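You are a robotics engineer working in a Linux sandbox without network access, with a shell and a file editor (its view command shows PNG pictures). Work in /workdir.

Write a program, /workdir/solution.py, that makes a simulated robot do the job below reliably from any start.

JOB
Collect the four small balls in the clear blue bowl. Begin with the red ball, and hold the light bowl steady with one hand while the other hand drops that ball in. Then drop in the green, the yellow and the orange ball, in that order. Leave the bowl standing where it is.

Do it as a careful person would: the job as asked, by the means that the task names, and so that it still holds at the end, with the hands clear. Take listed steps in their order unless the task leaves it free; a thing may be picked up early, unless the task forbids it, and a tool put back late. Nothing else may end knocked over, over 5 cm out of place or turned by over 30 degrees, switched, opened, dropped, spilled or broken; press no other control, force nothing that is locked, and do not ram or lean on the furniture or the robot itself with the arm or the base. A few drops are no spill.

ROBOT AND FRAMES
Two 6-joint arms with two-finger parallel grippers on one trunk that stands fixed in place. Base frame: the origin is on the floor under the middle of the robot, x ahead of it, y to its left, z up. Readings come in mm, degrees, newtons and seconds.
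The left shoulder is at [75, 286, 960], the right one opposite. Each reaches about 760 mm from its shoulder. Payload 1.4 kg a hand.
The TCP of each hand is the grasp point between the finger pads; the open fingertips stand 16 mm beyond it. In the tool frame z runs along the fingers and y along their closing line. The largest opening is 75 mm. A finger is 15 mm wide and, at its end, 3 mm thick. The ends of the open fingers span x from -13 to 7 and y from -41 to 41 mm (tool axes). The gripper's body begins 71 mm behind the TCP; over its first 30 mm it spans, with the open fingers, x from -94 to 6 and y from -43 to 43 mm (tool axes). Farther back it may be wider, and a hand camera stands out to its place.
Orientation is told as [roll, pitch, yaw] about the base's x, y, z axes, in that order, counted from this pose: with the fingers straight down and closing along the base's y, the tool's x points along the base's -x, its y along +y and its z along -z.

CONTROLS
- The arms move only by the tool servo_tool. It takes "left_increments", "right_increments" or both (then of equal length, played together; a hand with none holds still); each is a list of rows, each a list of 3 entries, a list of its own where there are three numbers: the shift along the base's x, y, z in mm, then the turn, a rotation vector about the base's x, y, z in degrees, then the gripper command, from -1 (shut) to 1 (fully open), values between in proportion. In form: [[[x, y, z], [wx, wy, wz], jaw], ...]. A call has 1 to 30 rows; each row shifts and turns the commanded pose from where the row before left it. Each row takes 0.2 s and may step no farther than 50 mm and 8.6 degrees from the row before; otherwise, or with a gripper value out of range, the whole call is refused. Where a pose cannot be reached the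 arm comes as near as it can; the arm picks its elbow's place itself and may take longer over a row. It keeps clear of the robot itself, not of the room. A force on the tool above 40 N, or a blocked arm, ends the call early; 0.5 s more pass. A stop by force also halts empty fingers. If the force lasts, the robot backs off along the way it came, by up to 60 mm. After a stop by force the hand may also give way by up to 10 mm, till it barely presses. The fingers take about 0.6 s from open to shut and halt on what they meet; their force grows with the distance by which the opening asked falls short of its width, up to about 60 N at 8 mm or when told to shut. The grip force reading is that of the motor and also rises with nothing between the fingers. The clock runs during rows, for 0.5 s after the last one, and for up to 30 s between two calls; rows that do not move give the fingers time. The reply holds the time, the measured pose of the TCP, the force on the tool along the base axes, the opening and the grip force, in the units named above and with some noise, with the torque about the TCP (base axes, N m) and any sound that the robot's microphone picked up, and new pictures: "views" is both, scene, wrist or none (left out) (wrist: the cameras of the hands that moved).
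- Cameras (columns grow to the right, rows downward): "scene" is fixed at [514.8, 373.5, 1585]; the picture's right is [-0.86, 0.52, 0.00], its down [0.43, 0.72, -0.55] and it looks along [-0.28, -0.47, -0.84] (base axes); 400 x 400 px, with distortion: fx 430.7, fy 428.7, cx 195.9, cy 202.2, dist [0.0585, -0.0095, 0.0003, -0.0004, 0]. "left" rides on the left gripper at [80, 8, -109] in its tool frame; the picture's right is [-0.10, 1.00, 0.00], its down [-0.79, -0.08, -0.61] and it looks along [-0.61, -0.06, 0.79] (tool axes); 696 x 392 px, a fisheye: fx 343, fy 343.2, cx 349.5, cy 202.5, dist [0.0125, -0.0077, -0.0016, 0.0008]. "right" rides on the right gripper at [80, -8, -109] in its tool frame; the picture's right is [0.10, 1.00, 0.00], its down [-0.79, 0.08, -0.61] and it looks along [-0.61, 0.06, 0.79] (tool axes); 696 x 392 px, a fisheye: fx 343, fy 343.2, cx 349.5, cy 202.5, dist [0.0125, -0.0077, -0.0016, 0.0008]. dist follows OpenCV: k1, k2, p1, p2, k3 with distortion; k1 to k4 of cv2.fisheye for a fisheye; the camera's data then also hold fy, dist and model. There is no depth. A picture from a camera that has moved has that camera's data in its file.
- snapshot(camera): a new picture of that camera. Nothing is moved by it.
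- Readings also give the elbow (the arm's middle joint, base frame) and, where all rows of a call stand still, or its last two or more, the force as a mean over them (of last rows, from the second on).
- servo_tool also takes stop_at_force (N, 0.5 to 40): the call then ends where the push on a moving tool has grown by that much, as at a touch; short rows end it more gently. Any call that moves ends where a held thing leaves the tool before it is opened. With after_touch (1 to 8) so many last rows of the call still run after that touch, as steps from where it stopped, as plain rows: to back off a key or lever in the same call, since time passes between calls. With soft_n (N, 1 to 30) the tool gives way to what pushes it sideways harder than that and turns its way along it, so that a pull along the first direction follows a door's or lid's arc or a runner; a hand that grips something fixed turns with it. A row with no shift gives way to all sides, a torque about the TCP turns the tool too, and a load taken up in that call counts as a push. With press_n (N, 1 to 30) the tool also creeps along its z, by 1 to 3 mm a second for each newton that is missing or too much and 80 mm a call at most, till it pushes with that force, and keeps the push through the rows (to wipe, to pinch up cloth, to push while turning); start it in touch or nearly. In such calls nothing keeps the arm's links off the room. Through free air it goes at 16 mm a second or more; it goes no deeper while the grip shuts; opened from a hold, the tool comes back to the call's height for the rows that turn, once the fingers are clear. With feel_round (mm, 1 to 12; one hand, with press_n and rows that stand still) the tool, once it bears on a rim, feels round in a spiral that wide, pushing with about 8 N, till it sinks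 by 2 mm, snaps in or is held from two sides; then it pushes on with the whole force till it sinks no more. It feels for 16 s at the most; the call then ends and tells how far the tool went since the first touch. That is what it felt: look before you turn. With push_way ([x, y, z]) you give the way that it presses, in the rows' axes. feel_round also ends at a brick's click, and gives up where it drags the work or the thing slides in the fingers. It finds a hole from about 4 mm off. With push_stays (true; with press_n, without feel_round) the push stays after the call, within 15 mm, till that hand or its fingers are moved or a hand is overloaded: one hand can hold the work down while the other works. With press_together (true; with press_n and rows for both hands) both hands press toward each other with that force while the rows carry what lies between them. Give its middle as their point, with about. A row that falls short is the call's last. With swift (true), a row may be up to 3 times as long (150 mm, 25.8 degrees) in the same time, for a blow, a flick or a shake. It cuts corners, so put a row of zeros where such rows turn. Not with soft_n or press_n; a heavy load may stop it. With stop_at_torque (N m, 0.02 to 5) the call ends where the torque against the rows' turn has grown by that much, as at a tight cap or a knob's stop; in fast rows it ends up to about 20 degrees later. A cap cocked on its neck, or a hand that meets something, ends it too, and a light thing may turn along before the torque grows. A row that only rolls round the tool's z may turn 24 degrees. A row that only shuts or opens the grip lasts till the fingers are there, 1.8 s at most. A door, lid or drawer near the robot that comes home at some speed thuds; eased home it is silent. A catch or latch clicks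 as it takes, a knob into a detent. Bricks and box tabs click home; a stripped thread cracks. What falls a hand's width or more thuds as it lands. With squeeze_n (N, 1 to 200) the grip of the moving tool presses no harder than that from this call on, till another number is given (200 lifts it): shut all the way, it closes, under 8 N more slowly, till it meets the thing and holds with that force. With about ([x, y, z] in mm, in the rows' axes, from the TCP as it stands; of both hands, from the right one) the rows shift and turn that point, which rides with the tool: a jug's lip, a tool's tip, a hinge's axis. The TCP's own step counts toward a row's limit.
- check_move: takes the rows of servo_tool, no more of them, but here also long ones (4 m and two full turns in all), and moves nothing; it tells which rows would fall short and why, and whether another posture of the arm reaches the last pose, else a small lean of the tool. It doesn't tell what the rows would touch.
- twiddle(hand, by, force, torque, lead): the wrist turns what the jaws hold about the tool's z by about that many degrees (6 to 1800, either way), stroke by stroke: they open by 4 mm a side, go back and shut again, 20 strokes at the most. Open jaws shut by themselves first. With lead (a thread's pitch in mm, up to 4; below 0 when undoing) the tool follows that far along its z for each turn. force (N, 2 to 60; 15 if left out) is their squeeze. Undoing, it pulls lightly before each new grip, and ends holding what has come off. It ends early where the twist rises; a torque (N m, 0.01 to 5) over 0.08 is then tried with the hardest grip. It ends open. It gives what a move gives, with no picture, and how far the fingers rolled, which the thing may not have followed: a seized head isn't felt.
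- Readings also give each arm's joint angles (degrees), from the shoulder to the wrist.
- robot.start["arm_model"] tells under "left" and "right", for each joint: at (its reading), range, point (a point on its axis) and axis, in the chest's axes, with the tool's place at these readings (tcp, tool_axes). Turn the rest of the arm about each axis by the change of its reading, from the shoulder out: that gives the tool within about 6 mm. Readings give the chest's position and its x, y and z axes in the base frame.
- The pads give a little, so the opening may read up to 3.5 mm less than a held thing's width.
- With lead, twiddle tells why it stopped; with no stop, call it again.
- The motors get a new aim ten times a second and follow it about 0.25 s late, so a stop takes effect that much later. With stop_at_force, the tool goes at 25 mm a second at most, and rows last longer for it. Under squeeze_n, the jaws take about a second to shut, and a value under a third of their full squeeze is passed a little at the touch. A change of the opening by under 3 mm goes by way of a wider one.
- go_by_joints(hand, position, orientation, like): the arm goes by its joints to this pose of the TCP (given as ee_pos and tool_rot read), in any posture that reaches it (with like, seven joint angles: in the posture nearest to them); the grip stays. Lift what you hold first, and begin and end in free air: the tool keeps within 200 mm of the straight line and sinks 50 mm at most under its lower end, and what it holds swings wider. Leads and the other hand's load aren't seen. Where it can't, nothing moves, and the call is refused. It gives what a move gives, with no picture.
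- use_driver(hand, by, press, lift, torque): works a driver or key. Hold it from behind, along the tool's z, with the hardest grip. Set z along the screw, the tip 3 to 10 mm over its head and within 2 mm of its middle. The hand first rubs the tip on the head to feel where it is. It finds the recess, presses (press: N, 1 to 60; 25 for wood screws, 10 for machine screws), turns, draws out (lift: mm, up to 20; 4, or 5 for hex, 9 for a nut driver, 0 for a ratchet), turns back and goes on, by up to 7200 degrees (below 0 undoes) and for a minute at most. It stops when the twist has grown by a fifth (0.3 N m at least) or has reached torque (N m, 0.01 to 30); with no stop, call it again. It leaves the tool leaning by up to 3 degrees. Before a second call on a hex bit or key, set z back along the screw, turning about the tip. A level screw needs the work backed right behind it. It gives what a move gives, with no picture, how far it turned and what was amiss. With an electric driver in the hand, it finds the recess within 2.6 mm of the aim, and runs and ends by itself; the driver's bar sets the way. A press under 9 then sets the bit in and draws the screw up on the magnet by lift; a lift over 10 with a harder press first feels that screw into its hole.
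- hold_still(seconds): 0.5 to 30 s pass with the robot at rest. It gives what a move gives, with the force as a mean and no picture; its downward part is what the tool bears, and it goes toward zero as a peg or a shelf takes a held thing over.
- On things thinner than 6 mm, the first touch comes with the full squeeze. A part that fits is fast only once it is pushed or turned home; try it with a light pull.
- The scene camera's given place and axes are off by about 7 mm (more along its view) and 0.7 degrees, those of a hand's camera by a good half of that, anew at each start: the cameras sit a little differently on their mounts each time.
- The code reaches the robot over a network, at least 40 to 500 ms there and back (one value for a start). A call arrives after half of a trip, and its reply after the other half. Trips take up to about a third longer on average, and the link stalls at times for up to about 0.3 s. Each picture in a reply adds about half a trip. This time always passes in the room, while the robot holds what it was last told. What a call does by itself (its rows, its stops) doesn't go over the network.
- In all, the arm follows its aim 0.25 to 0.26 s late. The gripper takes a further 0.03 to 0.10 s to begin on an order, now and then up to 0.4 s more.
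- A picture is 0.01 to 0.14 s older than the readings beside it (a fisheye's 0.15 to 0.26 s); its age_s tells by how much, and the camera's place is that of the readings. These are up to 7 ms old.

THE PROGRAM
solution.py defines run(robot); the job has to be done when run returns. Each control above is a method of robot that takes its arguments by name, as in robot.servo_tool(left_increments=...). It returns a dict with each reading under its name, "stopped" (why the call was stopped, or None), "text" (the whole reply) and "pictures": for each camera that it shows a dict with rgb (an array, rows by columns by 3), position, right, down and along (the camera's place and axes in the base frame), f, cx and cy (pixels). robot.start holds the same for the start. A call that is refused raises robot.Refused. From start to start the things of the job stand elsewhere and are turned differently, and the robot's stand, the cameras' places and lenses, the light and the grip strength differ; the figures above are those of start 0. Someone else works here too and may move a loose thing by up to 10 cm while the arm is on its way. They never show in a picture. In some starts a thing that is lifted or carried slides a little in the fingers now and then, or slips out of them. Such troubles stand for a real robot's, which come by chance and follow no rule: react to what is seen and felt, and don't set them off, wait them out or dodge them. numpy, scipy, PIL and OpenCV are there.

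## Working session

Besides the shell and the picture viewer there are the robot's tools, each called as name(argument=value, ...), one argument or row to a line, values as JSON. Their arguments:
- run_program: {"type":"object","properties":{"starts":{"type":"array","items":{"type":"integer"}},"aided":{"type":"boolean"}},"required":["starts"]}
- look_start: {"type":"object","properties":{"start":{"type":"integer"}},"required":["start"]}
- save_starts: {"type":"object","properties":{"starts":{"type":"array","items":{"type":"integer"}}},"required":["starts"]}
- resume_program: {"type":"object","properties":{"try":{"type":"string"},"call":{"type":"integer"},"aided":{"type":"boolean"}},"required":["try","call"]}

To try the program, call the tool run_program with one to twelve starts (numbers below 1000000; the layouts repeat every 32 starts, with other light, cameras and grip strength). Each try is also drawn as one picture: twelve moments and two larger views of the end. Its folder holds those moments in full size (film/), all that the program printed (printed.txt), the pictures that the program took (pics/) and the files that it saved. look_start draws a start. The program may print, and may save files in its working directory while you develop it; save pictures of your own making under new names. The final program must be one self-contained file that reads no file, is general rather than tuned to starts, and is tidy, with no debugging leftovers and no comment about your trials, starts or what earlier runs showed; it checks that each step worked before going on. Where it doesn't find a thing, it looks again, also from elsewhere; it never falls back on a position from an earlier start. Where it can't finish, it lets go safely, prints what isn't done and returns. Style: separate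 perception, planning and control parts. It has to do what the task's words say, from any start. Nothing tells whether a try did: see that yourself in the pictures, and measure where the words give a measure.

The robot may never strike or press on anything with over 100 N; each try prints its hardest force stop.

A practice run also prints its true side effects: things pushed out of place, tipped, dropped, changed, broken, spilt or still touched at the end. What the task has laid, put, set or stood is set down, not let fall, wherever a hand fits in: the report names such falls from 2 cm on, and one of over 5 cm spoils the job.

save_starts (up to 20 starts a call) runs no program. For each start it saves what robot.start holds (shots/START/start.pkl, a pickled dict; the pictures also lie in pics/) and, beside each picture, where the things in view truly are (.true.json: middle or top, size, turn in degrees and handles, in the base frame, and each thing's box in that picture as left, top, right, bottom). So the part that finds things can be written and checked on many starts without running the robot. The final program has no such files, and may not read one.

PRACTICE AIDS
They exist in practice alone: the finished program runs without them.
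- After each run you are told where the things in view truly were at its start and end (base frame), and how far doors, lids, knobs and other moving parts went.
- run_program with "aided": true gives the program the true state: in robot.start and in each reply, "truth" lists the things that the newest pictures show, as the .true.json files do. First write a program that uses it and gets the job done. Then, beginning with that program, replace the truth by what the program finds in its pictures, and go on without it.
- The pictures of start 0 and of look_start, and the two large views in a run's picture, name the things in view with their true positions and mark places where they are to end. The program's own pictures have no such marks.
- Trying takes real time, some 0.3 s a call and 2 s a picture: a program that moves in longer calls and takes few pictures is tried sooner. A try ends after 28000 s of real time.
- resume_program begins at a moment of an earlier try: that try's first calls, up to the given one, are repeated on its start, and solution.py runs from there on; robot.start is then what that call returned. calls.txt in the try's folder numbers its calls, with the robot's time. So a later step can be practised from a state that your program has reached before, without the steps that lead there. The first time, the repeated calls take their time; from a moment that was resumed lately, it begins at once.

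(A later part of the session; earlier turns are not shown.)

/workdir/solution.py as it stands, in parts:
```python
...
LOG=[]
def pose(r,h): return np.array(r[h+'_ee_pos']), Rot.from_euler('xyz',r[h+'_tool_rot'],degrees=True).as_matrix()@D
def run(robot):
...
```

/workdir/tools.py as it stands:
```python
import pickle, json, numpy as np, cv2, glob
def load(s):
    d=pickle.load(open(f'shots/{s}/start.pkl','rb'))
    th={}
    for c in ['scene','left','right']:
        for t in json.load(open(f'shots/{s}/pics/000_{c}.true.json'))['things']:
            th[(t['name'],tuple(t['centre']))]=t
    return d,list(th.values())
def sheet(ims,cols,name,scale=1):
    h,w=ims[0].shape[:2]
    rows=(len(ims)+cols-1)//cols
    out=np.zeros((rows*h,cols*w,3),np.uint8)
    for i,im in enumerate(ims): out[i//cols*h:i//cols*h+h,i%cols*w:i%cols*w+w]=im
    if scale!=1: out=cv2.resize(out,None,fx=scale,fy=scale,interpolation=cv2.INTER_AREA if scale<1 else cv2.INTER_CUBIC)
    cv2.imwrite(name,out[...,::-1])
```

View /workdir/view/a.png

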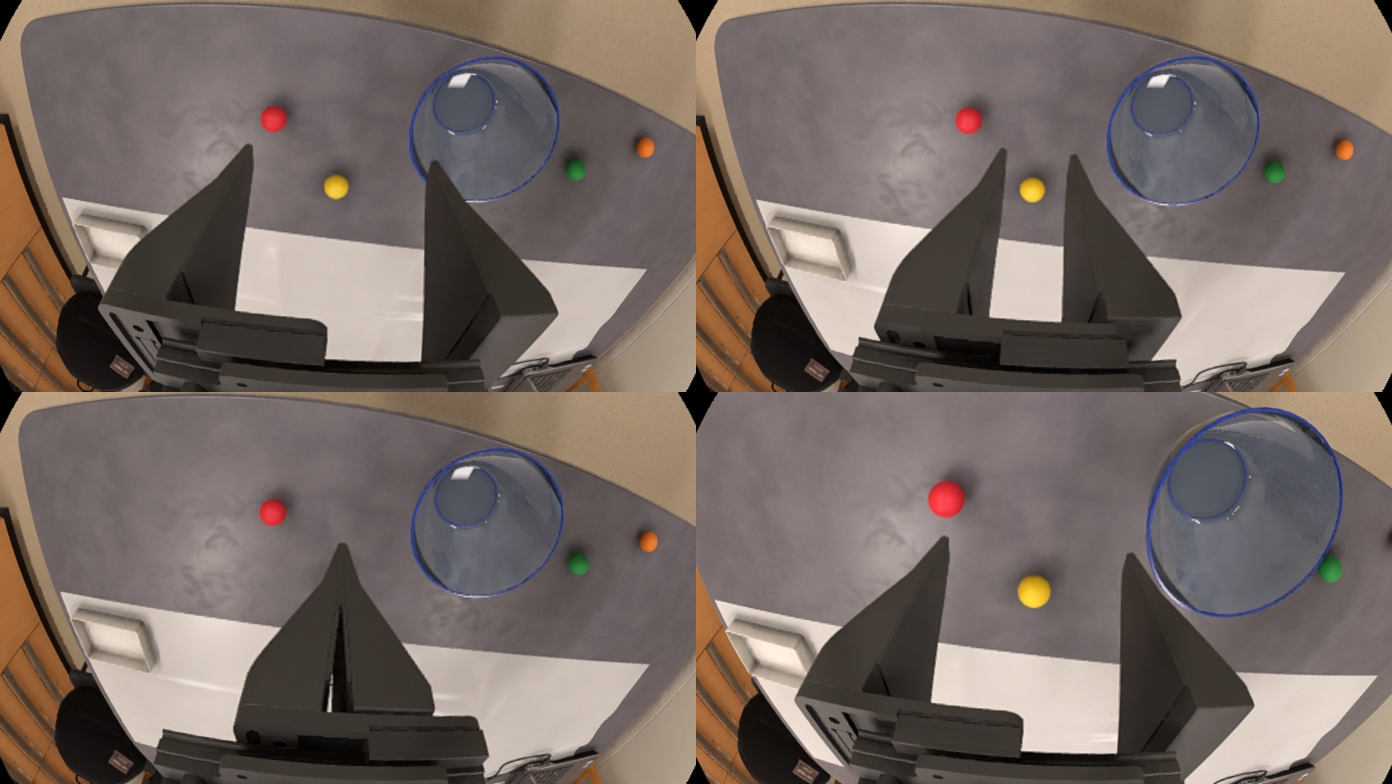

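View /workdir/view/b.png

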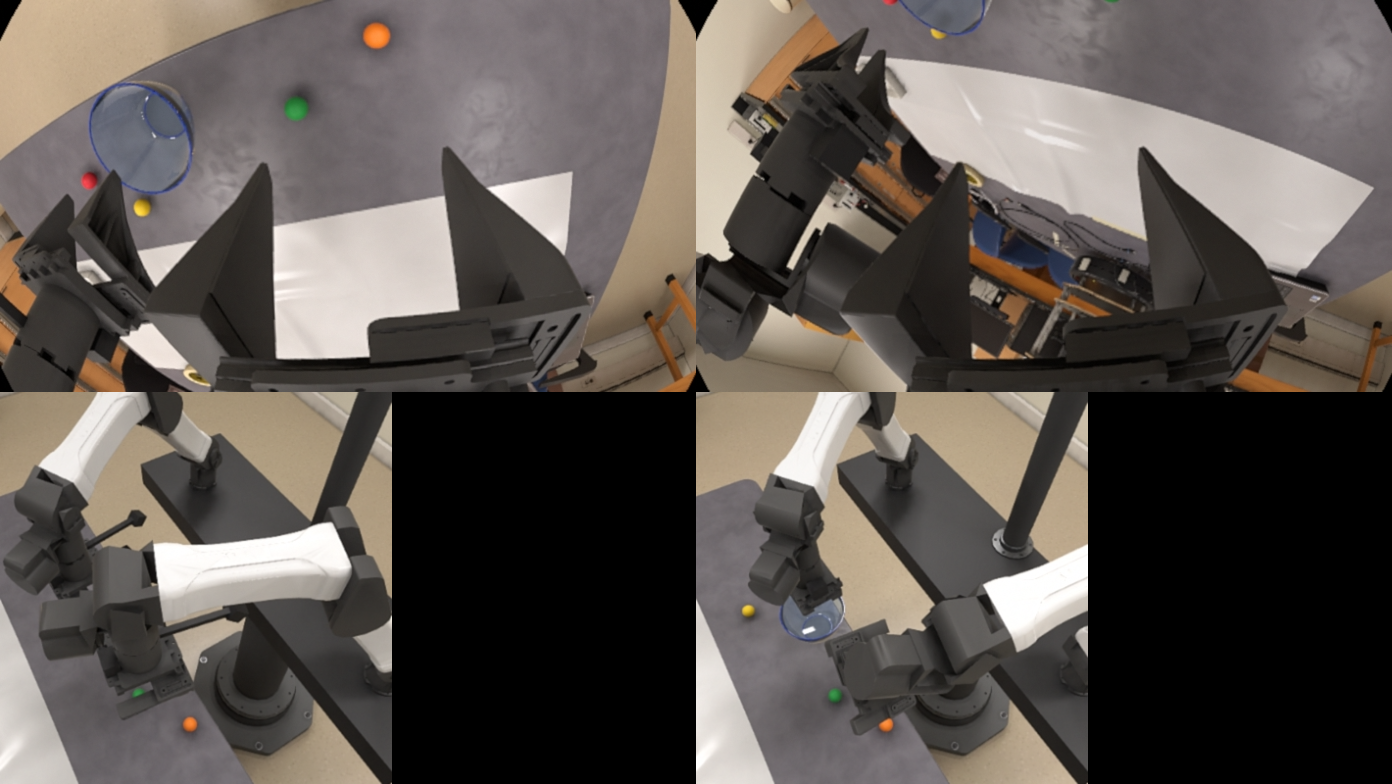

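```bash
cd /workdir; cat > cam.py <<'E'
import numpy as np, cv2
def proj(p, P):
    A=np.array([p['right'],p['down'],p['along']]); q=(np.atleast_2d(P)-p['position'])@A.T
    return projc(p,q)
def projc(p,q):
    d=np.array(p['dist'],float)
    if p['model']=='fisheye':
        r=np.hypot(q[:,0],q[:,1]); th=np.arctan2(r,q[:,2]); t=th*(1+d[0]*th**2+d[1]*th**4+d[2]*th**6+d[3]*th**8)
        x=q[:,:2]*(t/np.maximum(r,1e-9))[:,None]
    else:
        x=cv2.projectPoints(q.astype(float),np.zeros(3),np.zeros(3),np.eye(3),d)[0][:,0]
    return x*[p['f'],p['fy']]+[p['cx'],p['cy']]
def raysc(p,uv):
    x=(np.atleast_2d(uv)-[p['cx'],p['cy']])/[p['f'],p['fy']]; d=np.array(p['dist'],float)
    if p['model']=='fisheye':
        t=np.hypot(*x.T); th=t.copy()
        for i in range(8): th=t/(1+d[0]*th**2+d[1]*th**4+d[2]*th**6+d[3]*th**8)
        return np.c_[x*(np.sin(th)/np.maximum(t,1e-9))[:,None],np.cos(th)]
    x=cv2.undistortPoints(x[:,None],np.eye(3),d)[:,0]; v=np.c_[x,np.ones(len(x))]
    return v/np.linalg.norm(v,axis=1)[:,None]
E
python3 - <<'E'
from tools import *
from cam import *
import os,pickle
from scipy.spatial.transform import Rotation as Rot
S=sorted(int(s) for s in os.listdir('shots'))
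st={}
for s in S:
    d,th=load(s)
    balls=[t['centre'] for t in th if t['name']=='ball']
    for c in ('scene','left','right'):
        im=d['pictures'][c]['rgb']; hsv=cv2.cvtColor(im.astype(np.float32)/255,cv2.COLOR_RGB2HSV)
        for t in json.load(open(f'shots/{s}/pics/000_{c}.true.json'))['things']:
            if t['name']!='ball': continue
            l,u,r,b=t['box']; x,y=(l+r)//2,(u+b)//2
            if not(3<x<im.shape[1]-3 and 3<y<im.shape[0]-3): continue
            v=np.median(hsv[y-2:y+3,x-2:x+3].reshape(-1,3),0)
            if v[0]>300: v[0]-=360
            e=proj(d['pictures'][c],t['centre'])[0]-[(l+r)/2,(u+b)/2]
            st.setdefault((c=='scene',balls.index(t['centre'])),[]).append([*v,*e])
for k in sorted(st):
    a=np.array(st[k]); a=a[a[:,1]>.4]; print(k,len(a),len(st[k]),np.round(np.percentile(a,[0,5,50,95,100],axis=0).T,2).tolist())
# finger geometry
L=pickle.load(open('runs/003_start0/log.pkl','rb'))
P=[r for t,r in L if r['pictures']]
D=np.diag([-1.,1,-1])
def toolcam(r,h):
    p=r['pictures'][h]; R=Rot.from_euler('xyz',r[h+'_tool_rot'],degrees=True).as_matrix()@D
    return p,(p['position']-r[h+'_ee_pos'])@R, np.array([p['right'],p['down'],p['along']])@R
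p,c,A=toolcam(P[2],'right'); print(c,A)
def onplane(uv,y):
    v=raysc(p,np.array(uv,float))[0]@A; return (c+v*(y-c[1])/v[1]).round(1)
print('left finger', onplane([252,145],-37.5), onplane([236,312],-37.5), 'right finger', onplane([431,162],37.5),onplane([422,360],37.5))
def tri(uv1,uv2,dy):
    v1=raysc(p,np.array(uv1,float))[0]@A; v2=raysc(p,np.array(uv2,float))[0]@A
    t=np.linalg.lstsq(np.c_[v1,-v2],[0,dy,0],rcond=None)[0]; return (c+v1*t[0]).round(1)
print('tip',tri([249,145],[341,543-392],-37.4),tri([434,162],[345,543-392],37.4))
print('base corner',tri([100,302],[234,741-392],-37.4),tri([557,314],[434,700-392],37.4))
print('shoulder',tri([147,232],[251,664-392],-37.4),tri([540,275],[420,664-392],37.4))
E
```

```text
Traceback (most recent call last):
  File "<stdin>", line 14, in <module>
KeyError: 'box'
```

```bash
cd /workdir; cat > stat1.py <<'E'
from tools import *
from cam import *
import os,pickle
from scipy.spatial.transform import Rotation as Rot
S=sorted(int(s) for s in os.listdir('shots'))
st={}
for s in S:
    d,th=load(s)
    balls=[t['centre'] for t in th if t['name']=='ball']
    for c in ('scene','left','right'):
        im=d['pictures'][c]['rgb']; hsv=cv2.cvtColor(im.astype(np.float32)/255,cv2.COLOR_RGB2HSV)
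        for t in json.load(open(f'shots/{s}/pics/000_{c}.true.json'))['things']:
            if t['name']!='ball' or 'box' not in t: continue
            l,u,r,b=t['box']; x,y=(l+r)//2,(u+b)//2
            if not(3<x<im.shape[1]-3 and 3<y<im.shape[0]-3): continue
            v=np.median(hsv[y-2:y+3,x-2:x+3].reshape(-1,3),0)
            if v[0]>300: v[0]-=360
            e=proj(d['pictures'][c],t['centre'])[0]-[(l+r)/2,(u+b)/2]
            st.setdefault((c=='scene',balls.index(t['centre'])),[]).append([*v,*e])
for k in sorted(st):
    a=np.array(st[k]); a=a[a[:,1]>.4]; print(k,len(a),len(st[k]),np.round(np.percentile(a,[0,5,50,95,100],axis=0).T,2).tolist())
# finger geometry
L=pickle.load(open('runs/003_start0/log.pkl','rb'))
P=[r for t,r in L if r['pictures']]
D=np.diag([-1.,1,-1])
def toolcam(r,h):
    p=r['pictures'][h]; R=Rot.from_euler('xyz',r[h+'_tool_rot'],degrees=True).as_matrix()@D
    return p,(p['position']-r[h+'_ee_pos'])@R, np.array([p['right'],p['down'],p['along']])@R
p,c,A=toolcam(P[2],'right'); print(c,A)
def onplane(uv,y):
    v=raysc(p,np.array(uv,float))[0]@A; return (c+v*(y-c[1])/v[1]).round(1)
print('left finger', onplane([252,145],-37.5), onplane([236,312],-37.5), 'right finger', onplane([431,162],37.5),onplane([422,360],37.5))
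def tri(uv1,uv2,dy):
    v1=raysc(p,np.array(uv1,float))[0]@A; v2=raysc(p,np.array(uv2,float))[0]@A
    t=np.linalg.lstsq(np.c_[v1,-v2],[0,dy,0],rcond=None)[0]; return (c+v1*t[0]).round(1)
print('tip',tri([249,145],[341,543-392],-37.4),tri([434,162],[345,543-392],37.4))
print('base corner',tri([100,302],[234,741-392],-37.4),tri([557,314],[434,700-392],37.4))
print('shoulder',tri([147,232],[251,664-392],-37.4),tri([540,275],[420,664-392],37.4))
E
python3 stat1.py
```

```text
(False, 0) 64 64 [[-24.86, -4.92, -3.43, -2.39, -2.09], [0.53, 0.66, 0.73, 0.76, 0.76], [0.63, 0.65, 0.82, 1.0, 1.0], [-18.34, -9.94, 2.32, 18.18, 21.18], [-19.06, -11.66, 0.57, 10.76, 23.12]]
(False, 1) 66 66 [[127.71, 129.36, 132.23, 138.37, 143.77], [0.47, 0.57, 0.61, 0.63, 0.65], [0.42, 0.45, 0.63, 0.76, 0.9], [-15.31, -11.35, 4.44, 21.67, 35.65], [-29.82, -17.19, -1.83, 12.63, 30.52]]
(False, 2) 69 69 [[42.47, 45.27, 47.39, 56.78, 60.0], [0.44, 0.62, 0.78, 0.82, 0.82], [0.67, 0.74, 0.89, 1.0, 1.0], [-20.58, -13.0, 3.57, 21.2, 32.41], [-21.07, -14.74, -0.09, 10.98, 24.83]]
(False, 3) 63 63 [[20.14, 22.41, 24.33, 28.18, 34.88], [0.51, 0.6, 0.76, 0.79, 0.82], [0.47, 0.71, 0.89, 1.0, 1.0], [-17.39, -14.94, 4.12, 23.88, 34.3], [-27.57, -17.84, -0.17, 13.21, 17.69]]
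(True, 0) 40 40 [[-5.42, -4.53, -3.44, -2.3, -1.48], [0.7, 0.71, 0.73, 0.76, 0.77], [0.6, 0.68, 0.84, 0.99, 1.0], [-10.42, -5.33, 1.03, 6.91, 8.31], [-8.93, -7.49, -1.52, 8.31, 13.05]]
(True, 1) 40 40 [[126.88, 128.94, 132.0, 135.33, 137.37], [0.57, 0.6, 0.62, 0.64, 0.65], [0.45, 0.49, 0.61, 0.7, 0.72], [-8.77, -4.77, -0.19, 6.97, 10.2], [-8.6, -7.05, -1.45, 8.33, 10.61]]
(True, 2) 40 40 [[42.06, 44.91, 47.71, 53.26, 55.28], [0.61, 0.7, 0.79, 0.82, 0.83], [0.67, 0.75, 0.89, 1.0, 1.0], [-10.21, -5.29, 1.1, 7.53, 8.88], [-10.01, -7.03, -1.05, 8.41, 11.12]]
(True, 3) 40 40 [[21.93, 22.89, 24.23, 25.92, 27.92], [0.67, 0.74, 0.77, 0.81, 0.82], [0.64, 0.75, 0.9, 1.0, 1.0], [-7.27, -5.84, -0.1, 6.18, 8.74], [-9.11, -6.85, -1.13, 8.51, 10.2]]
[  80.87158192   -8.09052076 -109.91428802] [[ 9.69750720e-02  9.95368834e-01  1.37245670e-04]
 [-7.86041090e-01  7.66150741e-02 -6.13467216e-01]
 [-6.10591727e-01  5.93535291e-02  7.89704794e-01]]
left finger [ 21.1 -37.5  -3.3] [-19.4 -37.5 -46.4] right finger [ 4.1 37.5 24.9] [-55.9  37.5 -42.7]
tip [ 13.7 -42.4   9.8] [12.2 34.  10.9]
base corner [ 15.  -63.2 -72.2] [ 13.7  55.8 -65.9]
shoulder [ 10.2 -64.4 -41.3] [ 16.   53.8 -53.3]
```

```bash
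cd /workdir; python3 - <<'E'
from tools import *
ims=[]
for s in (0,1,6,7,12,14):
    d,th=load(s)
    for c,us in (('right',(250,435)),('left',(263,448))):
        for u in us:
            ims.append(cv2.resize(d['pictures'][c]['rgb'][125:205,u-40:u+40],(240,240),interpolation=cv2.INTER_CUBIC))
sheet(ims,8,'view/a.png',.8)
E
```

```text
(no output)
```

View /workdir/view/a.png

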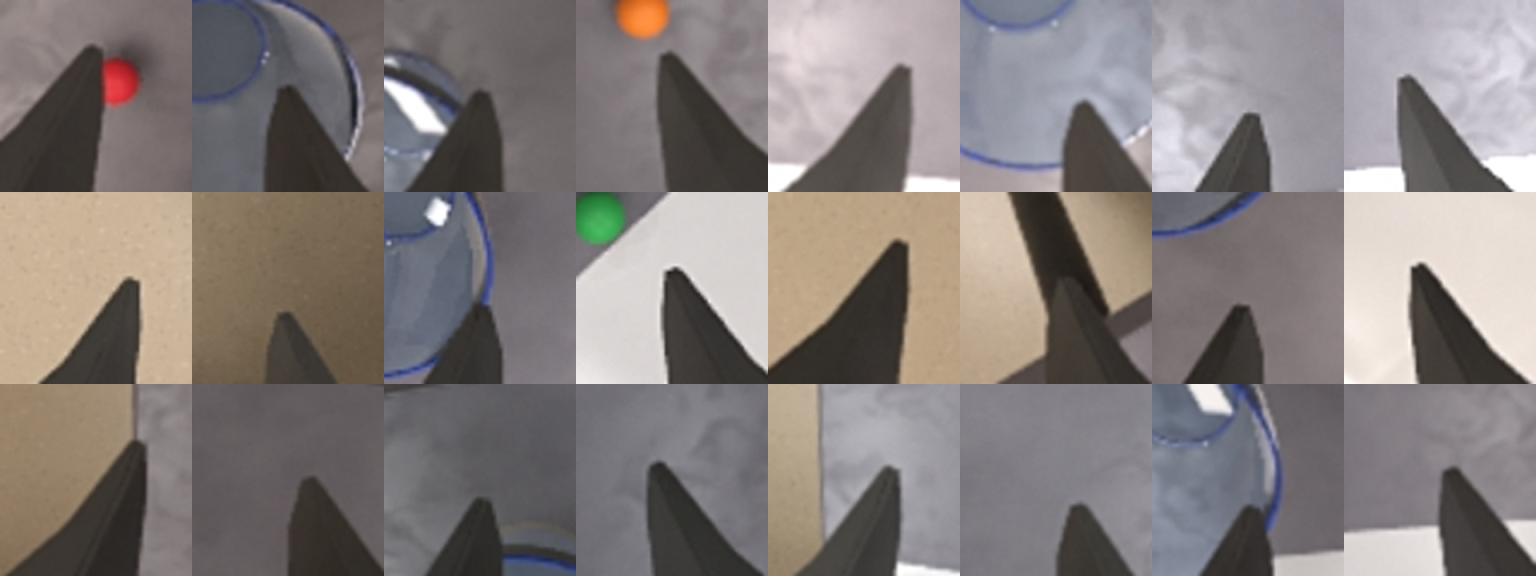

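```bash
cd /workdir; mkdir -p parts; cat > parts/00_head.py <<'E'
"""Collect four balls in the clear blue bowl: red (with the bowl held), green, yellow, orange.

Lengths are in mm and, unless said otherwise, in the robot's base frame.
"""
from dataclasses import dataclass

import cv2
import numpy as np
from scipy.ndimage import map_coordinates
from scipy.optimize import least_squares
from scipy.spatial.transform import Rotation

ORDER = ("red", "green", "yellow", "orange")
HANDS = ("left", "right")
UP = np.array([0.0, 0.0, 1.0])

BALL_RADIUS = 13.0
RIM_RADIUS = 65.0
RIM_HEIGHT = 76.0


def unit(v):
    v = np.asarray(v, float)
    return v / np.linalg.norm(v, axis=-1, keepdims=True)


def turn(vector):
    """Rotation matrix of a rotation vector in degrees."""
    return Rotation.from_rotvec(np.asarray(vector, float), degrees=True).as_matrix()


def turn_vector(matrix):
    return Rotation.from_matrix(matrix).as_rotvec(degrees=True)


def across(axis):
    """Two unit vectors at right angles to an axis and to each other."""
    first = unit(np.cross(axis, np.eye(3)[np.argmin(np.abs(axis))]))
    return first, np.cross(axis, first)


def circle(centre, normal, radius, count):
    first, second = across(normal)
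    angle = np.linspace(0, 2 * np.pi, count, endpoint=False)[:, None]
    return centre + radius * (np.cos(angle) * first + np.sin(angle) * second)


E
cat > parts/10_perc.py <<'E'
# ======================================================================================
# Perception
# ======================================================================================

HUE_RANGES = {"red": (-30, 9), "orange": (14, 36), "yellow": (38, 72), "green": (105, 160)}


class View:
    """A picture with its camera's geometry."""

    def __init__(self, picture, shift=(0.0, 0.0, 0.0)):
        self.rgb = picture["rgb"].astype(np.float32)
        self.origin = np.asarray(picture["position"], float) + shift
        self.axes = unit([picture["right"], picture["down"], picture["along"]])
        self.focal = np.array([picture["f"], picture.get("fy", picture["f"])])
        self.centre = np.array([picture["cx"], picture["cy"]])
        self.fisheye = picture.get("model") == "fisheye"
        self.dist = np.asarray(picture.get("dist", np.zeros(5)), float)

    def _stretch(self, angle):
        return 1 + angle ** 2 * np.polyval(self.dist[3::-1], angle ** 2)

    def _distort(self, xy):
        k1, k2, p1, p2, k3 = self.dist
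        x, y = xy[..., 0], xy[..., 1]
        r2 = np.minimum(x * x + y * y, 1.5)
        radial = 1 + r2 * (k1 + r2 * (k2 + r2 * k3))
        return np.stack([x * radial + 2 * p1 * x * y + p2 * (r2 + 2 * x * x),
                         y * radial + 2 * p2 * x * y + p1 * (r2 + 2 * y * y)], -1)

    def project(self, points):
        local = (np.asarray(points, float) - self.origin) @ self.axes.T
        if self.fisheye:
            off_axis = np.maximum(np.linalg.norm(local[..., :2], axis=-1, keepdims=True), 1e-9)
            angle = np.minimum(np.arctan2(off_axis, local[..., 2:]), 1.6)
            xy = local[..., :2] / off_axis * angle * self._stretch(angle)
        else:
            xy = self._distort(local[..., :2] / np.maximum(local[..., 2:], 1.0))
        return xy * self.focal + self.centre

    def rays(self, pixels):
        seen = (np.asarray(pixels, float) - self.centre) / self.focal
        if self.fisheye:
            radius = np.maximum(np.linalg.norm(seen, axis=-1, keepdims=True), 1e-9)
            angle = radius
            for _ in range(5):
                angle = radius / self._stretch(angle)
            local = np.concatenate([seen / radius * np.sin(angle), np.cos(angle)], -1)
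        else:
            xy = seen
            for _ in range(5):
                xy = xy + seen - self._distort(xy)
            local = np.concatenate([xy, np.ones_like(xy[..., :1])], -1)
        return unit(local @ self.axes)

    def at_height(self, point, height):
        """Where the line of sight through a point meets a level plane."""
        sight = point - self.origin
        return self.origin + sight * (height - self.origin[2]) / min(sight[2], -1e-6)

    def shows(self, pixels, border=2):
        size = np.array(self.rgb.shape[1::-1])
        return np.all((pixels >= border) & (pixels <= size - 1 - border), axis=-1)


def sample(image, pixels):
    return map_coordinates(image, [pixels[..., 1], pixels[..., 0]], order=1, mode="nearest")


def peak_positions(profiles):
    """Sub-sample index and height of the highest point in each row."""
    rows = np.arange(len(profiles))
    index = np.clip(profiles.argmax(axis=1), 1, profiles.shape[1] - 2)
    before, top, after = (profiles[rows, index + k] for k in (-1, 0, 1))
    bend = np.minimum(before - 2 * top + after, -1e-6)
    return index + np.clip((before - after) / (2 * bend), -1, 1), top


@dataclass
class Ball:
    centre: np.ndarray
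    outline: float      # share of the outline that was seen
    pixels: float       # radius in the picture


def colour_mask(view, colour, min_saturation=0.42):
    hue, saturation, value = cv2.split(cv2.cvtColor(view.rgb / 255, cv2.COLOR_RGB2HSV))
    low, high = HUE_RANGES[colour]
    return ((hue - low) % 360 <= high - low) & (saturation > min_saturation) & (value > 0.15)


def fit_cone(rays, tolerance):
    """The round cone that most rays lie on and fewest lie outside of: axis, half angle, share."""
    picks = np.random.default_rng(0).integers(len(rays), size=(300, 3))
    a, b, c = (rays[picks[:, k]] for k in range(3))
    axes = np.cross(b - a, c - a)
    axes /= np.maximum(np.linalg.norm(axes, axis=1, keepdims=True), 1e-12)
    axes *= np.sign(np.sum(axes * a, axis=1, keepdims=True))
    angles = np.arccos(np.clip(axes @ rays.T, -1, 1))
    misses = angles - angles[np.arange(len(picks)), picks[:, 0], None]
    score = np.exp(-(misses / tolerance) ** 2).sum(axis=1) - (misses > 2 * tolerance).sum(axis=1)
    score[angles.max(axis=1) > 0.8] = -np.inf
    miss = misses[score.argmax()]
    for _ in range(3):
        on_cone = np.abs(miss) < 1.5 * tolerance
        if on_cone.sum() < 8:
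            return None
        plane = np.linalg.lstsq(rays[on_cone], np.ones(on_cone.sum()), rcond=None)[0]
        axis, half_angle = unit(plane), np.arccos(min(1 / np.linalg.norm(plane), 1.0))
        miss = np.arccos(np.clip(rays @ axis, -1, 1)) - half_angle
    return axis, half_angle, on_cone.sum()


def fit_ball(view, blob):
    """A ball's place from the outline of a coloured blob; its range follows from its size."""
    rows, columns = np.nonzero(blob)
    middle = np.array([columns.mean(), rows.mean()])
    reach = np.hypot(columns - middle[0], rows - middle[1]).max() + 4
    tint = np.median(view.rgb[rows, columns], axis=0)
    strength = view.rgb @ unit(tint - tint.mean()).astype(np.float32)
    spokes = circle(np.zeros(3), UP, 1.0, 72)[:, :2]
    steps = np.arange(0, reach, 0.25)
    lines = middle + spokes[:, None] * steps[:, None]
    profiles = cv2.GaussianBlur(sample(strength, lines), (13, 1), 2.0)
    inside = sample(blob.astype(np.float32), lines) > 0.5
    last = len(steps) - 1 - inside[:, ::-1].argmax(axis=1)
    fall = -np.gradient(profiles, axis=1) * (np.abs(np.arange(len(steps)) - last[:, None]) <= 12)
    index, _ = peak_positions(fall)
    edge = middle + spokes * 0.25 * index[:, None]
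    edge = edge[inside.any(axis=1) & view.shows(edge)]
    if len(edge) < 20:
        return None
    cone = fit_cone(view.rays(edge), (0.35 + 0.008 * reach) / view.focal[0])
    if cone is None or cone[1] < 2 / view.focal[0]:
        return None
    axis, half_angle, count = cone
    return Ball(view.origin + axis * BALL_RADIUS / np.sin(half_angle), count / len(spokes),
                half_angle * view.focal[0])


def find_balls(view, colour):
    """All round, ball-like blobs of one colour, the clearest first."""
    mask = colour_mask(view, colour).astype(np.uint8)
    mask = cv2.morphologyEx(mask, cv2.MORPH_OPEN, np.ones((3, 3), np.uint8))
    count, labels, stats, _ = cv2.connectedComponentsWithStats(mask)
    saturation = 1 - view.rgb.min(axis=2) / np.maximum(view.rgb.max(axis=2), 1)
    balls = []
    for label in range(1, count):
        _, _, width, height, area = stats[label]
        if not 25 <= area <= 9000 or area < 0.3 * max(width, height) ** 2:
            continue
        blob = labels == label
        if np.percentile(saturation[blob], 75) < 0.5:
            continue
        ball = fit_ball(view, blob)
        if ball is not None and ball.outline > 0.4:
            balls.append(ball)
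    return sorted(balls, key=lambda ball: -ball.outline)


@dataclass
class Rim:
    centre: np.ndarray
    normal: np.ndarray
    outline: float      # share of the ring that was seen


def blue_lines(view):
    """How much bluer each pixel is than its surroundings."""
    red, green, blue = cv2.split(cv2.GaussianBlur(view.rgb, (0, 0), 0.7))
    blueness = np.maximum(blue - np.maximum(red, green), 0) / (blue + 30)
    size = 19 if view.fisheye else 7
    kernel = cv2.getStructuringElement(cv2.MORPH_ELLIPSE, (size, size))
    return cv2.morphologyEx(blueness, cv2.MORPH_TOPHAT, kernel)


def vote_for_rim(view, lines, heights):
    """The level ring of the rim's size, at one of these heights, that most blue lines lie on."""
    cell = 3.0
    xs, ys = np.arange(-100, 900, cell), np.arange(-800, 800, cell)
    level = np.mean(heights)
    grid = np.stack([*np.meshgrid(xs, ys), np.full((len(ys), len(xs)), level)], -1)
    pixels = view.project(grid)
    plan = (sample(np.minimum(lines, 0.15), pixels) * view.shows(pixels)).astype(np.float32)
    best_votes, best = -1.0, None
    for height in heights:
        radius = RIM_RADIUS * (view.origin[2] - level) / (view.origin[2] - height)
        span = cell * np.arange(-int(radius / cell) - 4, int(radius / cell) + 5)
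        ring = np.exp(-0.5 * ((np.hypot(*np.meshgrid(span, span)) - radius) / 3.0) ** 2)
        votes = cv2.filter2D(plan, -1, ring / ring.sum(), borderType=cv2.BORDER_CONSTANT)
        index = np.unravel_index(votes.argmax(), votes.shape)
        if votes[index] > best_votes:
            best_votes, best = votes[index], view.at_height(grid[index], height)
    return best


def fit_rim(view, lines, centre):
    """Pull a ring, free to tilt a little, onto the blue line near it."""
    lean_allowed = 5.0 if view.fisheye else 0.7
    state = np.array([*centre, 0.0, 0.0])
    count = 120

    def normal_of(state):
        return turn([state[3], state[4], 0]) @ UP

    def misses(state, rays):
        normal = normal_of(state)
        reach = (state[:3] - view.origin) @ normal / (rays @ normal)
        off = np.linalg.norm(view.origin + rays * reach[:, None] - state[:3], axis=1) - RIM_RADIUS
        return np.concatenate([off / scale, state[3:] / lean_allowed])

    for band in (14.0, 8.0, 5.0, 4.0):
        scale = max(0.5, np.linalg.norm(state[:3] - view.origin) / view.focal[0] * 0.6)
        outward = circle(np.zeros(3), normal_of(state), 1.0, count)
        steps = np.linspace(-1, 1, 41) * max(band, 5 * scale)
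        points = state[:3] + outward[:, None] * (RIM_RADIUS + steps)[:, None]
        pixels = view.project(points)
        profiles = sample(lines, pixels) * view.shows(pixels)
        index, height = peak_positions(cv2.GaussianBlur(profiles, (9, 1), 1.5))
        found = (height > 0.04) & (index > 1) & (index < len(steps) - 2)
        if found.sum() < 0.2 * count:
            return None
        radii = RIM_RADIUS + np.interp(index[found], np.arange(len(steps)), steps)
        rays = unit(state[:3] + outward[found] * radii[:, None] - view.origin)
        fit = least_squares(misses, state, args=(rays,), loss="cauchy", f_scale=band / 4)
        state = fit.x
    return Rim(state[:3], normal_of(state), np.sum(np.abs(fit.fun[:-2]) < 2) / count)


def find_rim(view, heights):
    heights = [height for height in heights if height < view.origin[2] - 40]
    if not heights:
        return None
    lines = blue_lines(view)
    rim = fit_rim(view, lines, vote_for_rim(view, lines, heights))
    return rim if rim is not None and rim.outline > 0.35 else None


E
cat > ev1.py <<'E'
import os,time
from tools import *
exec(open('parts/00_head.py').read()+open('parts/10_perc.py').read())
S=sorted(int(s) for s in os.listdir('shots'))
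E={}
for s in S:
    d,th=load(s)
    balls=[np.array(t['centre']) for t in th if t['name']=='ball']; bowl=[np.array(t['centre']) for t in th if t['name']=='bowl'][0]+[0,0,38]
    for c in ('scene','left','right'):
        v=View(d['pictures'][c]); t0=time.time()
        rim=find_rim(v,np.arange(660,960,15) if c=='scene' else np.arange(780,860,12)); t1=time.time()
        out=f'{s:3d} {c:5s} '
        if rim: 
            out+=f'rim {np.round(rim.centre-bowl)} o{rim.outline:.2f} '; E.setdefault((c=='scene','rim'),[]).append([*(rim.centre-bowl),np.linalg.norm(rim.centre-v.origin)/np.linalg.norm(bowl-v.origin),rim.outline,np.degrees(np.arccos(rim.normal[2]))])
        else: out+='rim NONE '
        bad=rim is None or np.linalg.norm(rim.centre-bowl)>45
        for col,b in zip(ORDER,balls):
            f=find_balls(v,col); good=[x for x in f if np.linalg.norm(v.at_height(x.centre,753)-b)<70]
            for x in good: E.setdefault((c=='scene',col),[]).append([*(v.at_height(x.centre,753)-b)[:2],x.centre[2]-753,np.linalg.norm(x.centre-v.origin)/np.linalg.norm(b-v.origin),x.outline])
            if (not good and c=='scene') or len(f)>len(good): bad=True; out+=f'{col}: good {len(good)} others {[(x.centre.round().tolist(),round(x.outline,2)) for x in f if not any(x is g for g in good)]} '
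        if bad: print(out)
print(t1-t0,time.time()-t1)
np.set_printoptions(suppress=True,linewidth=200)
for k in sorted(E): a=np.array(E[k]); print(k,len(a),'mean',a.mean(0).round(3),'sd',a.std(0).round(3),'min',a.min(0).round(2),'max',a.max(0).round(2))
E
python3 ev1.py
```

```text
  0 left  rim [ 7. -8. -5.] o0.51 yellow: good 1 others [([460.0, -80.0, 1002.0], np.float64(0.43))] 
  0 right rim [-2. -8.  7.] o0.86 orange: good 1 others [([1456.0, -959.0, 767.0], np.float64(0.72))] 
  1 right rim [-2. -2.  4.] o0.83 orange: good 1 others [([1241.0, -767.0, 819.0], np.float64(0.61))] 
  2 right rim [ 1.  4. 15.] o0.89 orange: good 1 others [([1237.0, -729.0, 802.0], np.float64(0.83)), ([1135.0, -1198.0, 903.0], np.float64(0.5))] 
  3 right rim [ 33. -14.   5.] o0.92 orange: good 1 others [([668.0, -989.0, 977.0], np.float64(0.5))] 
  4 left  rim [-9. -6. 11.] o0.94 orange: good 1 others [([1092.0, -496.0, 828.0], np.float64(0.47))] 
  4 right rim [ 55. -16.   1.] o0.94 green: good 0 others [([529.0, 315.0, 720.0], np.float64(0.64))] orange: good 0 others [([593.0, 330.0, 727.0], np.float64(1.0))] 
  5 left  rim [-13. -12.  14.] o0.67 orange: good 1 others [([293.0, -34.0, 1062.0], np.float64(0.43)), ([223.0, 24.0, 1121.0], np.float64(0.43)), ([220.0, 31.0, 1108.0], np.float64(0.42))] 
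  5 right rim [-3. -8. -3.] o0.84 orange: good 1 others [([1354.0, -829.0, 771.0], np.float64(0.92)), ([630.0, -575.0, 1050.0], np.float64(0.44))] 
  6 left  rim [-5.  2.  7.] o0.91 orange: good 1 others [([845.0, 849.0, 792.0], np.float64(0.6)), ([820.0, 433.0, 924.0], np.float64(0.42))] 
  6 right rim [ 32. -41. -29.] o0.93 green: good 0 others [([490.0, 194.0, 677.0], np.float64(1.0))] 
  7 left  rim [-10.  -9.   5.] o0.93 orange: good 1 others [([533.0, 743.0, 1006.0], np.float64(0.61)), ([675.0, 736.0, 882.0], np.float64(0.46))] 
  7 right rim NONE orange: good 0 others [([1237.0, 1563.0, 731.0], np.float64(0.53)), ([942.0, 906.0, 948.0], np.float64(0.51)), ([862.0, 153.0, 883.0], np.float64(0.44))] 
  9 left  rim [ 4.  6. -2.] o0.79 orange: good 1 others [([1212.0, -491.0, 759.0], np.float64(0.51))] 
 11 right rim [-6.  8. 15.] o0.97 orange: good 1 others [([804.0, -741.0, 1044.0], np.float64(0.44))] 
 12 left  rim [ -4. -22.  11.] o0.57 yellow: good 0 others [([535.0, -361.0, 773.0], np.float64(1.0))] orange: good 1 others [([198.0, 57.0, 1127.0], np.float64(0.4))] 
 12 right rim [17.  9.  8.] o1.00 orange: good 0 others [([358.0, -721.0, 1057.0], np.float64(0.42)), ([547.0, -916.0, 996.0], np.float64(0.4))] 
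 13 right rim [-11.  -6.  -0.] o1.00 orange: good 1 others [([333.0, -290.0, 1067.0], np.float64(0.44))] 
 15 left  rim [-8. 10. -7.] o0.68 orange: good 1 others [([729.0, -252.0, 914.0], np.float64(0.46))] 
 16 right rim [-40.  -2. -32.] o0.97 green: good 0 others [([405.0, 290.0, 685.0], np.float64(1.0))] orange: good 0 others [([476.0, 222.0, 684.0], np.float64(0.94))] 
 17 left  rim [ -7. -12.  10.] o0.77 orange: good 1 others [([835.0, -314.0, 913.0], np.float64(0.42))] 
 17 right rim [  2. -23. -26.] o1.00 green: good 0 others [([508.0, 139.0, 692.0], np.float64(1.0))] orange: good 0 others [([436.0, 316.0, 689.0], np.float64(1.0)), ([697.0, -1035.0, 1036.0], np.float64(0.46))] 
 19 right rim [-3.  3. 12.] o0.80 orange: good 1 others [([700.0, -393.0, 976.0], np.float64(0.5))] 
 21 left  rim [10. -3.  2.] o0.82 orange: good 1 others [([293.0, -22.0, 1060.0], np.float64(0.43)), ([218.0, 38.0, 1109.0], np.float64(0.42))] 
 21 right rim [-1. -6.  8.] o0.92 orange: good 1 others [([863.0, -565.0, 910.0], np.float64(0.64))] 
 22 left  rim [-9. -5.  5.] o0.73 orange: good 1 others [([980.0, -352.0, 853.0], np.float64(0.54)), ([473.0, -675.0, 751.0], np.float64(0.49)), ([1024.0, -806.0, 923.0], np.float64(0.47))] 
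 22 right rim [-9.  0. -3.] o0.85 orange: good 1 others [([1520.0, -1630.0, 891.0], np.float64(0.43))] 
 23 left  rim [  4. -16.  16.] o0.79 orange: good 1 others [([227.0, 141.0, 1126.0], np.float64(0.42))] 
 24 left  rim [-7.  0. -1.] o0.82 orange: good 1 others [([854.0, -481.0, 938.0], np.float64(0.43))] 
 24 right rim [-0. -2.  7.] o1.00 orange: good 1 others [([1474.0, -2124.0, 743.0], np.float64(0.64)), ([452.0, -790.0, 1077.0], np.float64(0.49))] 
 25 right rim [ -3. -10. -11.] o1.00 orange: good 1 others [([538.0, -804.0, 1056.0], np.float64(0.53))] 
 26 left  rim [-7. -0.  1.] o0.78 orange: good 1 others [([928.0, -389.0, 850.0], np.float64(0.5))] 
 27 left  rim [-12.   1. -13.] o0.76 yellow: good 1 others [([394.0, 47.0, 1018.0], np.float64(0.42))] orange: good 1 others [([1186.0, -403.0, 731.0], np.float64(0.64)), ([883.0, -725.0, 952.0], np.float64(0.49))] 
 28 left  rim [ 1. 15. -1.] o0.93 yellow: good 1 others [([447.0, -2.0, 996.0], np.float64(0.46))] orange: good 1 others [([437.0, -159.0, 1047.0], np.float64(0.46)), ([323.0, 108.0, 1083.0], np.float64(0.42))] 
 28 right rim [-6. -4.  2.] o0.87 orange: good 0 others [([1431.0, -1735.0, 957.0], np.float64(0.72)), ([228.0, -429.0, 1107.0], np.float64(0.4))] 
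 29 left  rim [-3. -4. -7.] o0.75 orange: good 0 others [([723.0, -162.0, 930.0], np.float64(0.51))] 
 31 left  rim [-14.  22.  -9.] o0.72 orange: good 1 others [([204.0, 65.0, 1110.0], np.float64(0.43)), ([284.0, 2.0, 1052.0], np.float64(0.4))] 
 31 right rim [5. 3. 6.] o0.69 orange: good 1 others [([1448.0, -843.0, 753.0], np.float64(0.76)), ([1026.0, -663.0, 896.0], np.float64(0.46))] 
 38 left  rim [ 3. -6. -4.] o0.88 orange: good 1 others [([918.0, 915.0, 740.0], np.float64(0.54))] 
 38 right rim [ 21. -41. -22.] o0.94 green: good 0 others [([480.0, 206.0, 678.0], np.float64(1.0))] 
 39 left  rim [-17.  -9.  11.] o0.72 orange: good 1 others [([1015.0, 965.0, 723.0], np.float64(0.69)), ([545.0, 742.0, 1011.0], np.float64(0.57))] 
 39 right rim NONE orange: good 0 others [([1595.0, 660.0, 611.0], np.float64(0.81)), ([479.0, -291.0, 978.0], np.float64(0.43)), ([414.0, 13.0, 1082.0], np.float64(0.4))] 
100 left  rim [ -3. -12.   2.] o0.97 orange: good 1 others [([1246.0, -631.0, 783.0], np.float64(0.44)), ([235.0, 129.0, 1126.0], np.float64(0.42))] 
100 right rim [ 52. -11.   4.] o0.91 green: good 0 others [([518.0, 307.0, 731.0], np.float64(0.6))] orange: good 0 others [([587.0, 334.0, 734.0], np.float64(1.0)), ([762.0, 128.0, 932.0], np.float64(0.44))] 
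133 left  rim [-14. -15.   5.] o0.68 yellow: good 1 others [([407.0, -76.0, 1017.0], np.float64(0.43))] orange: good 0 others [([887.0, -411.0, 882.0], np.float64(0.47))] 
133 right rim [-5. -6. -1.] o0.82 orange: good 1 others [([1564.0, -942.0, 728.0], np.float64(0.92)), ([818.0, -478.0, 924.0], np.float64(0.43))] 
166 left  rim [-7. -4.  5.] o0.84 orange: good 1 others [([1029.0, 1053.0, 689.0], np.float64(0.65)), ([534.0, 279.0, 1018.0], np.float64(0.44))] 
166 right rim [ 27. -42. -27.] o0.94 green: good 0 others [([492.0, 212.0, 669.0], np.float64(1.0))] orange: good 0 others [([791.0, 117.0, 927.0], np.float64(0.42))] 
199 left  rim [-7. -7.  9.] o0.72 orange: good 1 others [([536.0, 719.0, 1016.0], np.float64(0.53))] 
199 right rim NONE 
232 right rim [ 24. -25. -15.] o0.99 orange: good 1 others [([1457.0, -1928.0, 888.0], np.float64(0.64))] 
265 left  rim [-3.  9. -8.] o0.79 orange: good 1 others [([627.0, -95.0, 965.0], np.float64(0.42))] 
0.21489858627319336 0.1556837558746338
(False, 'green') 59 mean [  1.095  -3.6   -16.122   1.044   0.952] sd [15.076 18.152 22.075  0.054  0.121] min [-30.66 -58.12 -56.42   0.7    0.44] max [ 50.98  44.68 112.05   1.16   1.  ]
(False, 'orange') 59 mean [  0.465  -3.837 -11.394   1.029   0.952] sd [14.464 18.159 15.471  0.033  0.128] min [-28.01 -52.72 -80.3    0.99   0.53] max [55.86 45.5  16.41  1.21  1.  ]
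(False, 'red') 65 mean [ -1.218  -7.185 -14.472   1.045   0.957] sd [15.849 20.311 26.208  0.069  0.119] min [ -56.    -53.   -174.05    0.96    0.53] max [38.81 47.22 14.96  1.52  1.  ]
(False, 'rim') 77 mean [ 0.157 -5.254  0.294  0.993  0.833  2.69 ] sd [15.318 12.188 10.158  0.015  0.129  1.332] min [-39.56 -42.2  -31.59   0.95   0.38   0.29] max [55.19 22.1  16.3   1.04  1.    6.38]
(False, 'yellow') 68 mean [  0.187  -7.68  -10.294   1.033   0.987] sd [15.008 24.227 15.569  0.022  0.067] min [-38.67 -60.18 -56.41   0.98   0.57] max [36.2  49.62 17.61  1.09  1.  ]
(True, 'green') 40 mean [ -2.217  -1.859 -48.026   1.062   0.997] sd [10.76  10.609 19.752  0.022  0.017] min [-30.07 -29.23 -93.39   1.01   0.89] max [ 17.33  19.36 -10.72   1.12   1.  ]
(True, 'orange') 40 mean [ -2.005  -1.828 -35.942   1.046   0.997] sd [10.697 10.908 19.454  0.021  0.017] min [-24.72 -27.01 -86.04   1.     0.89] max [20.59 21.13 -7.51  1.1   1.  ]
(True, 'red') 40 mean [ -2.202  -1.726 -32.295   1.042   1.   ] sd [ 9.614  8.536 14.69   0.019  0.   ] min [-22.99 -17.22 -75.26   0.99   1.  ] max [18.55 18.76  5.78  1.1   1.  ]
(True, 'rim') 40 mean [ 1.473 -1.452  2.834  0.993  0.875  1.555] sd [10.424  9.755 10.756  0.014  0.136  0.764] min [-18.3  -20.53 -17.4    0.96   0.5    0.06] max [25.12 19.82 36.96  1.02  1.    3.3 ]
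(True, 'yellow') 40 mean [ -2.442  -1.587 -32.87    1.044   0.992] sd [ 9.579  9.046 17.379  0.022  0.052] min [-24.23 -18.54 -98.42   1.     0.67] max [18.71 22.59  3.14  1.13  1.  ]
```

```bash
cd /workdir; cat > parts/11_tips.py <<'E'
# Outline of the two fingertips in the right hand's picture, in pixels from the tip, clockwise.
TIP_OUTLINES = (np.array([[-22, 33], [-2.8, 0], [3, 0.5], [4, 4], [3, 30]], float),
                np.array([[-9.5, 34], [-9, 21], [-3, 0], [2.5, 0.5], [23, 35]], float))
TIP_POINTS = np.array([[0.0, -39.0, 16.0], [0.0, 39.0, 16.0]])


def find_tip(view, outline, guess):
    """Pixel of the dark wedge with this outline near a guess, and the contrast of its weakest side."""
    brightness = np.log(cv2.GaussianBlur(view.rgb.max(axis=2), (0, 0), 0.8) + 10)
    span = np.arange(-26, 26.1, 0.5)
    places = guess + np.stack(np.meshgrid(span, span), -1)
    middle = outline.mean(axis=0)
    sides = []
    for start, end in zip(outline[:-1], outline[1:]):
        outward = unit([end[1] - start[1], start[0] - end[0]])
        outward *= np.sign(outward @ (start - middle))
        points = np.linspace(start, end, 8)[1:-1, None, None] + places
        step = sample(brightness, points + outward) - sample(brightness, points - outward)
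        sides.append(np.tanh(step / 0.4).mean(axis=0))
    score = np.sum(sides, axis=0)
    index = np.unravel_index(score.argmax(), score.shape)
    return places[index], min(side[index] for side in sides)


E
cat > ev2.py <<'E'
import os,time
from tools import *
exec(open('parts/00_head.py').read()+open('parts/10_perc.py').read()+open('parts/11_tips.py').read())
np.set_printoptions(suppress=True,linewidth=200,precision=2)
S=sorted(int(s) for s in os.listdir('shots'))
D=np.diag([-1.,1,-1])
acc={};res={}
for s in S:
    d,th=load(s)
    for h in HANDS:
        v=View(d['pictures'][h]); R=Rotation.from_euler('xyz',d[h+'_tool_rot'],degrees=True).as_matrix()@D; p=np.array(d[h+'_ee_pos'])
        g=v.project(p+TIP_POINTS@R.T); outs=TIP_OUTLINES if h=='right' else [o*[-1,1] for o in TIP_OUTLINES[::-1]]
        rays=[];cs=[]
        for k in range(2):
            uv,c=find_tip(v,outs[k],g[k]); rays.append(v.rays(uv)@R); cs.append(c)
            if c>.2:
                pat=cv2.getRectSubPix(v.rgb.max(2),(100,100),(float(uv[0]),float(uv[1]+30)))
                if h=='left': pat=pat[:,::-1]
                fg=np.median(pat[40:60,46:52]); bg=np.median(pat[5:15,40:60])
                acc.setdefault(k if h=='right' else 1-k,[]).append((pat-fg)/(bg-fg))
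        t=np.linalg.lstsq(np.c_[-rays[0],rays[1]],[0,78,0],rcond=None)[0]
        cam=(v.origin-p)@R; mid=cam+(rays[0]*t[0]+rays[1]*t[1])/2; gap=rays[1]*t[1]-rays[0]*t[0]
        res.setdefault(h,[]).append([*mid,*gap,*cs,*cam,d[h+'_opening']])
        if min(cs)<.25: print(s,h,mid,gap,cs)
for h in HANDS:
    a=np.array(res[h]); a=a[a[:,6:8].min(1)>.2]; print(h,len(a),'\n',a.mean(0),'\n',a.std(0))
ims=[]
for k in range(2):
    m=np.median(acc[k],0); im=cv2.cvtColor((np.clip(cv2.resize(m,(600,600),interpolation=cv2.INTER_CUBIC),0,1)*255).astype(np.uint8),cv2.COLOR_GRAY2RGB)
    cv2.polylines(im,[((TIP_OUTLINES[k]+[50,20])*6).astype(np.int32)],False,(255,0,0),1); ims.append(im)
    for row in (20,21,22,24,30,35,40,45,50,55):
        f=np.interp(np.arange(0,99,.1),np.arange(100),m[row]); x=np.nonzero(f<.5)[0]*.1-49.5
        print(k,row-19.5,x[[0,-1]] if len(x) else None,end='; ')
sheet(ims,2,'view/a.png',.7)
E
python3 ev2.py
```

```text
0 left [10.55  2.24 14.55] [-0.2  78.   -0.11] [np.float32(0.636862), np.float32(0.24348731)]
0 right [12.6  -4.62 12.05] [-0.31 78.   -0.17] [np.float32(0.23286898), np.float32(0.53889155)]
2 right [ 7.21 -1.77 12.8 ] [ 0.3  78.    0.18] [np.float32(0.21536344), np.float32(0.7151707)]
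3 right [ 4.8  -5.75 16.62] [ 0.39 78.    0.23] [np.float32(0.22007628), np.float32(0.69927645)]
5 left [8.79 1.9  8.22] [-0.09 78.   -0.05] [np.float32(0.65924996), np.float32(0.23164558)]
7 right [ 9.45  0.29 19.76] [ 3.04 77.85  1.66] [np.float32(0.5349576), np.float32(-0.15501769)]
9 right [10.11 -4.09 12.9 ] [ 0.51 78.    0.29] [np.float32(0.21650636), np.float32(0.6521986)]
11 right [12.74 -2.59 10.3 ] [ 0.35 78.    0.2 ] [np.float32(0.16961391), np.float32(0.4843185)]
13 left [ 7.44  1.5  14.43] [-0.1  78.   -0.06] [np.float32(0.73647255), np.float32(0.17961489)]
14 left [7.91 3.19 8.17] [-0.2  78.   -0.12] [np.float32(0.6915393), np.float32(0.16615738)]
16 right [10.74 -2.18 18.13] [ 0.5  78.    0.28] [np.float32(0.23431206), np.float32(0.68115324)]
20 right [ 5.71 -4.58 13.02] [ 0.34 78.    0.21] [np.float32(0.20375705), np.float32(0.71680474)]
23 right [ 9.63 -4.27  6.71] [ 0.6  77.99  0.36] [np.float32(0.23096626), np.float32(0.5988651)]
30 right [ 9.12  0.04 10.05] [ 0.3  78.    0.17] [np.float32(0.19916172), np.float32(0.71619326)]
39 right [10.23 -1.92 14.73] [ 5.72 77.44  3.24] [np.float32(0.45937753), np.float32(0.038315322)]
199 right [10.   -1.98 11.17] [ 8.66 76.69  5.08] [np.float32(0.5413622), np.float32(0.09934162)]
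left 38 
 [   6.37   -0.43   15.02   -0.14   78.     -0.08    0.71    0.43   80.      7.93 -109.24   75.01] 
 [2.94 2.3  3.43 0.42 0.01 0.25 0.08 0.12 0.41 0.4  0.21 0.17]
right 35 
 [   6.41   -0.88   15.41    0.18   78.      0.11    0.4     0.64   80.09   -7.81 -110.08   75.  ] 
 [2.9  2.88 3.36 0.36 0.   0.22 0.13 0.08 0.39 0.4  0.3  0.16]
0 0.5 [-2.2  1.8]; 0 1.5 [-3.3  3.6]; 0 2.5 [-4.1  4. ]; 0 4.5 [-5.8  4.2]; 0 10.5 [-10.5   4.4]; 0 15.5 [-14.5   4.7]; 0 20.5 [-18.4   4.8]; 0 25.5 [-22.2   4.4]; 0 30.5 [-26.2   3.9]; 0 35.5 [-30.3   3.2]; 1 0.5 [-1.4  1.1]; 1 1.5 [-3.9  2.5]; 1 2.5 [-4.4  3.3]; 1 4.5 [-5.   4.7]; 1 10.5 [-6.7  8.8]; 1 15.5 [-8.  12.1]; 1 20.5 [-9.2 15.4]; 1 25.5 [-9.4 18.7]; 1 30.5 [-9.5 22. ]; 1 35.5 [-9.6 25.4]; 
```

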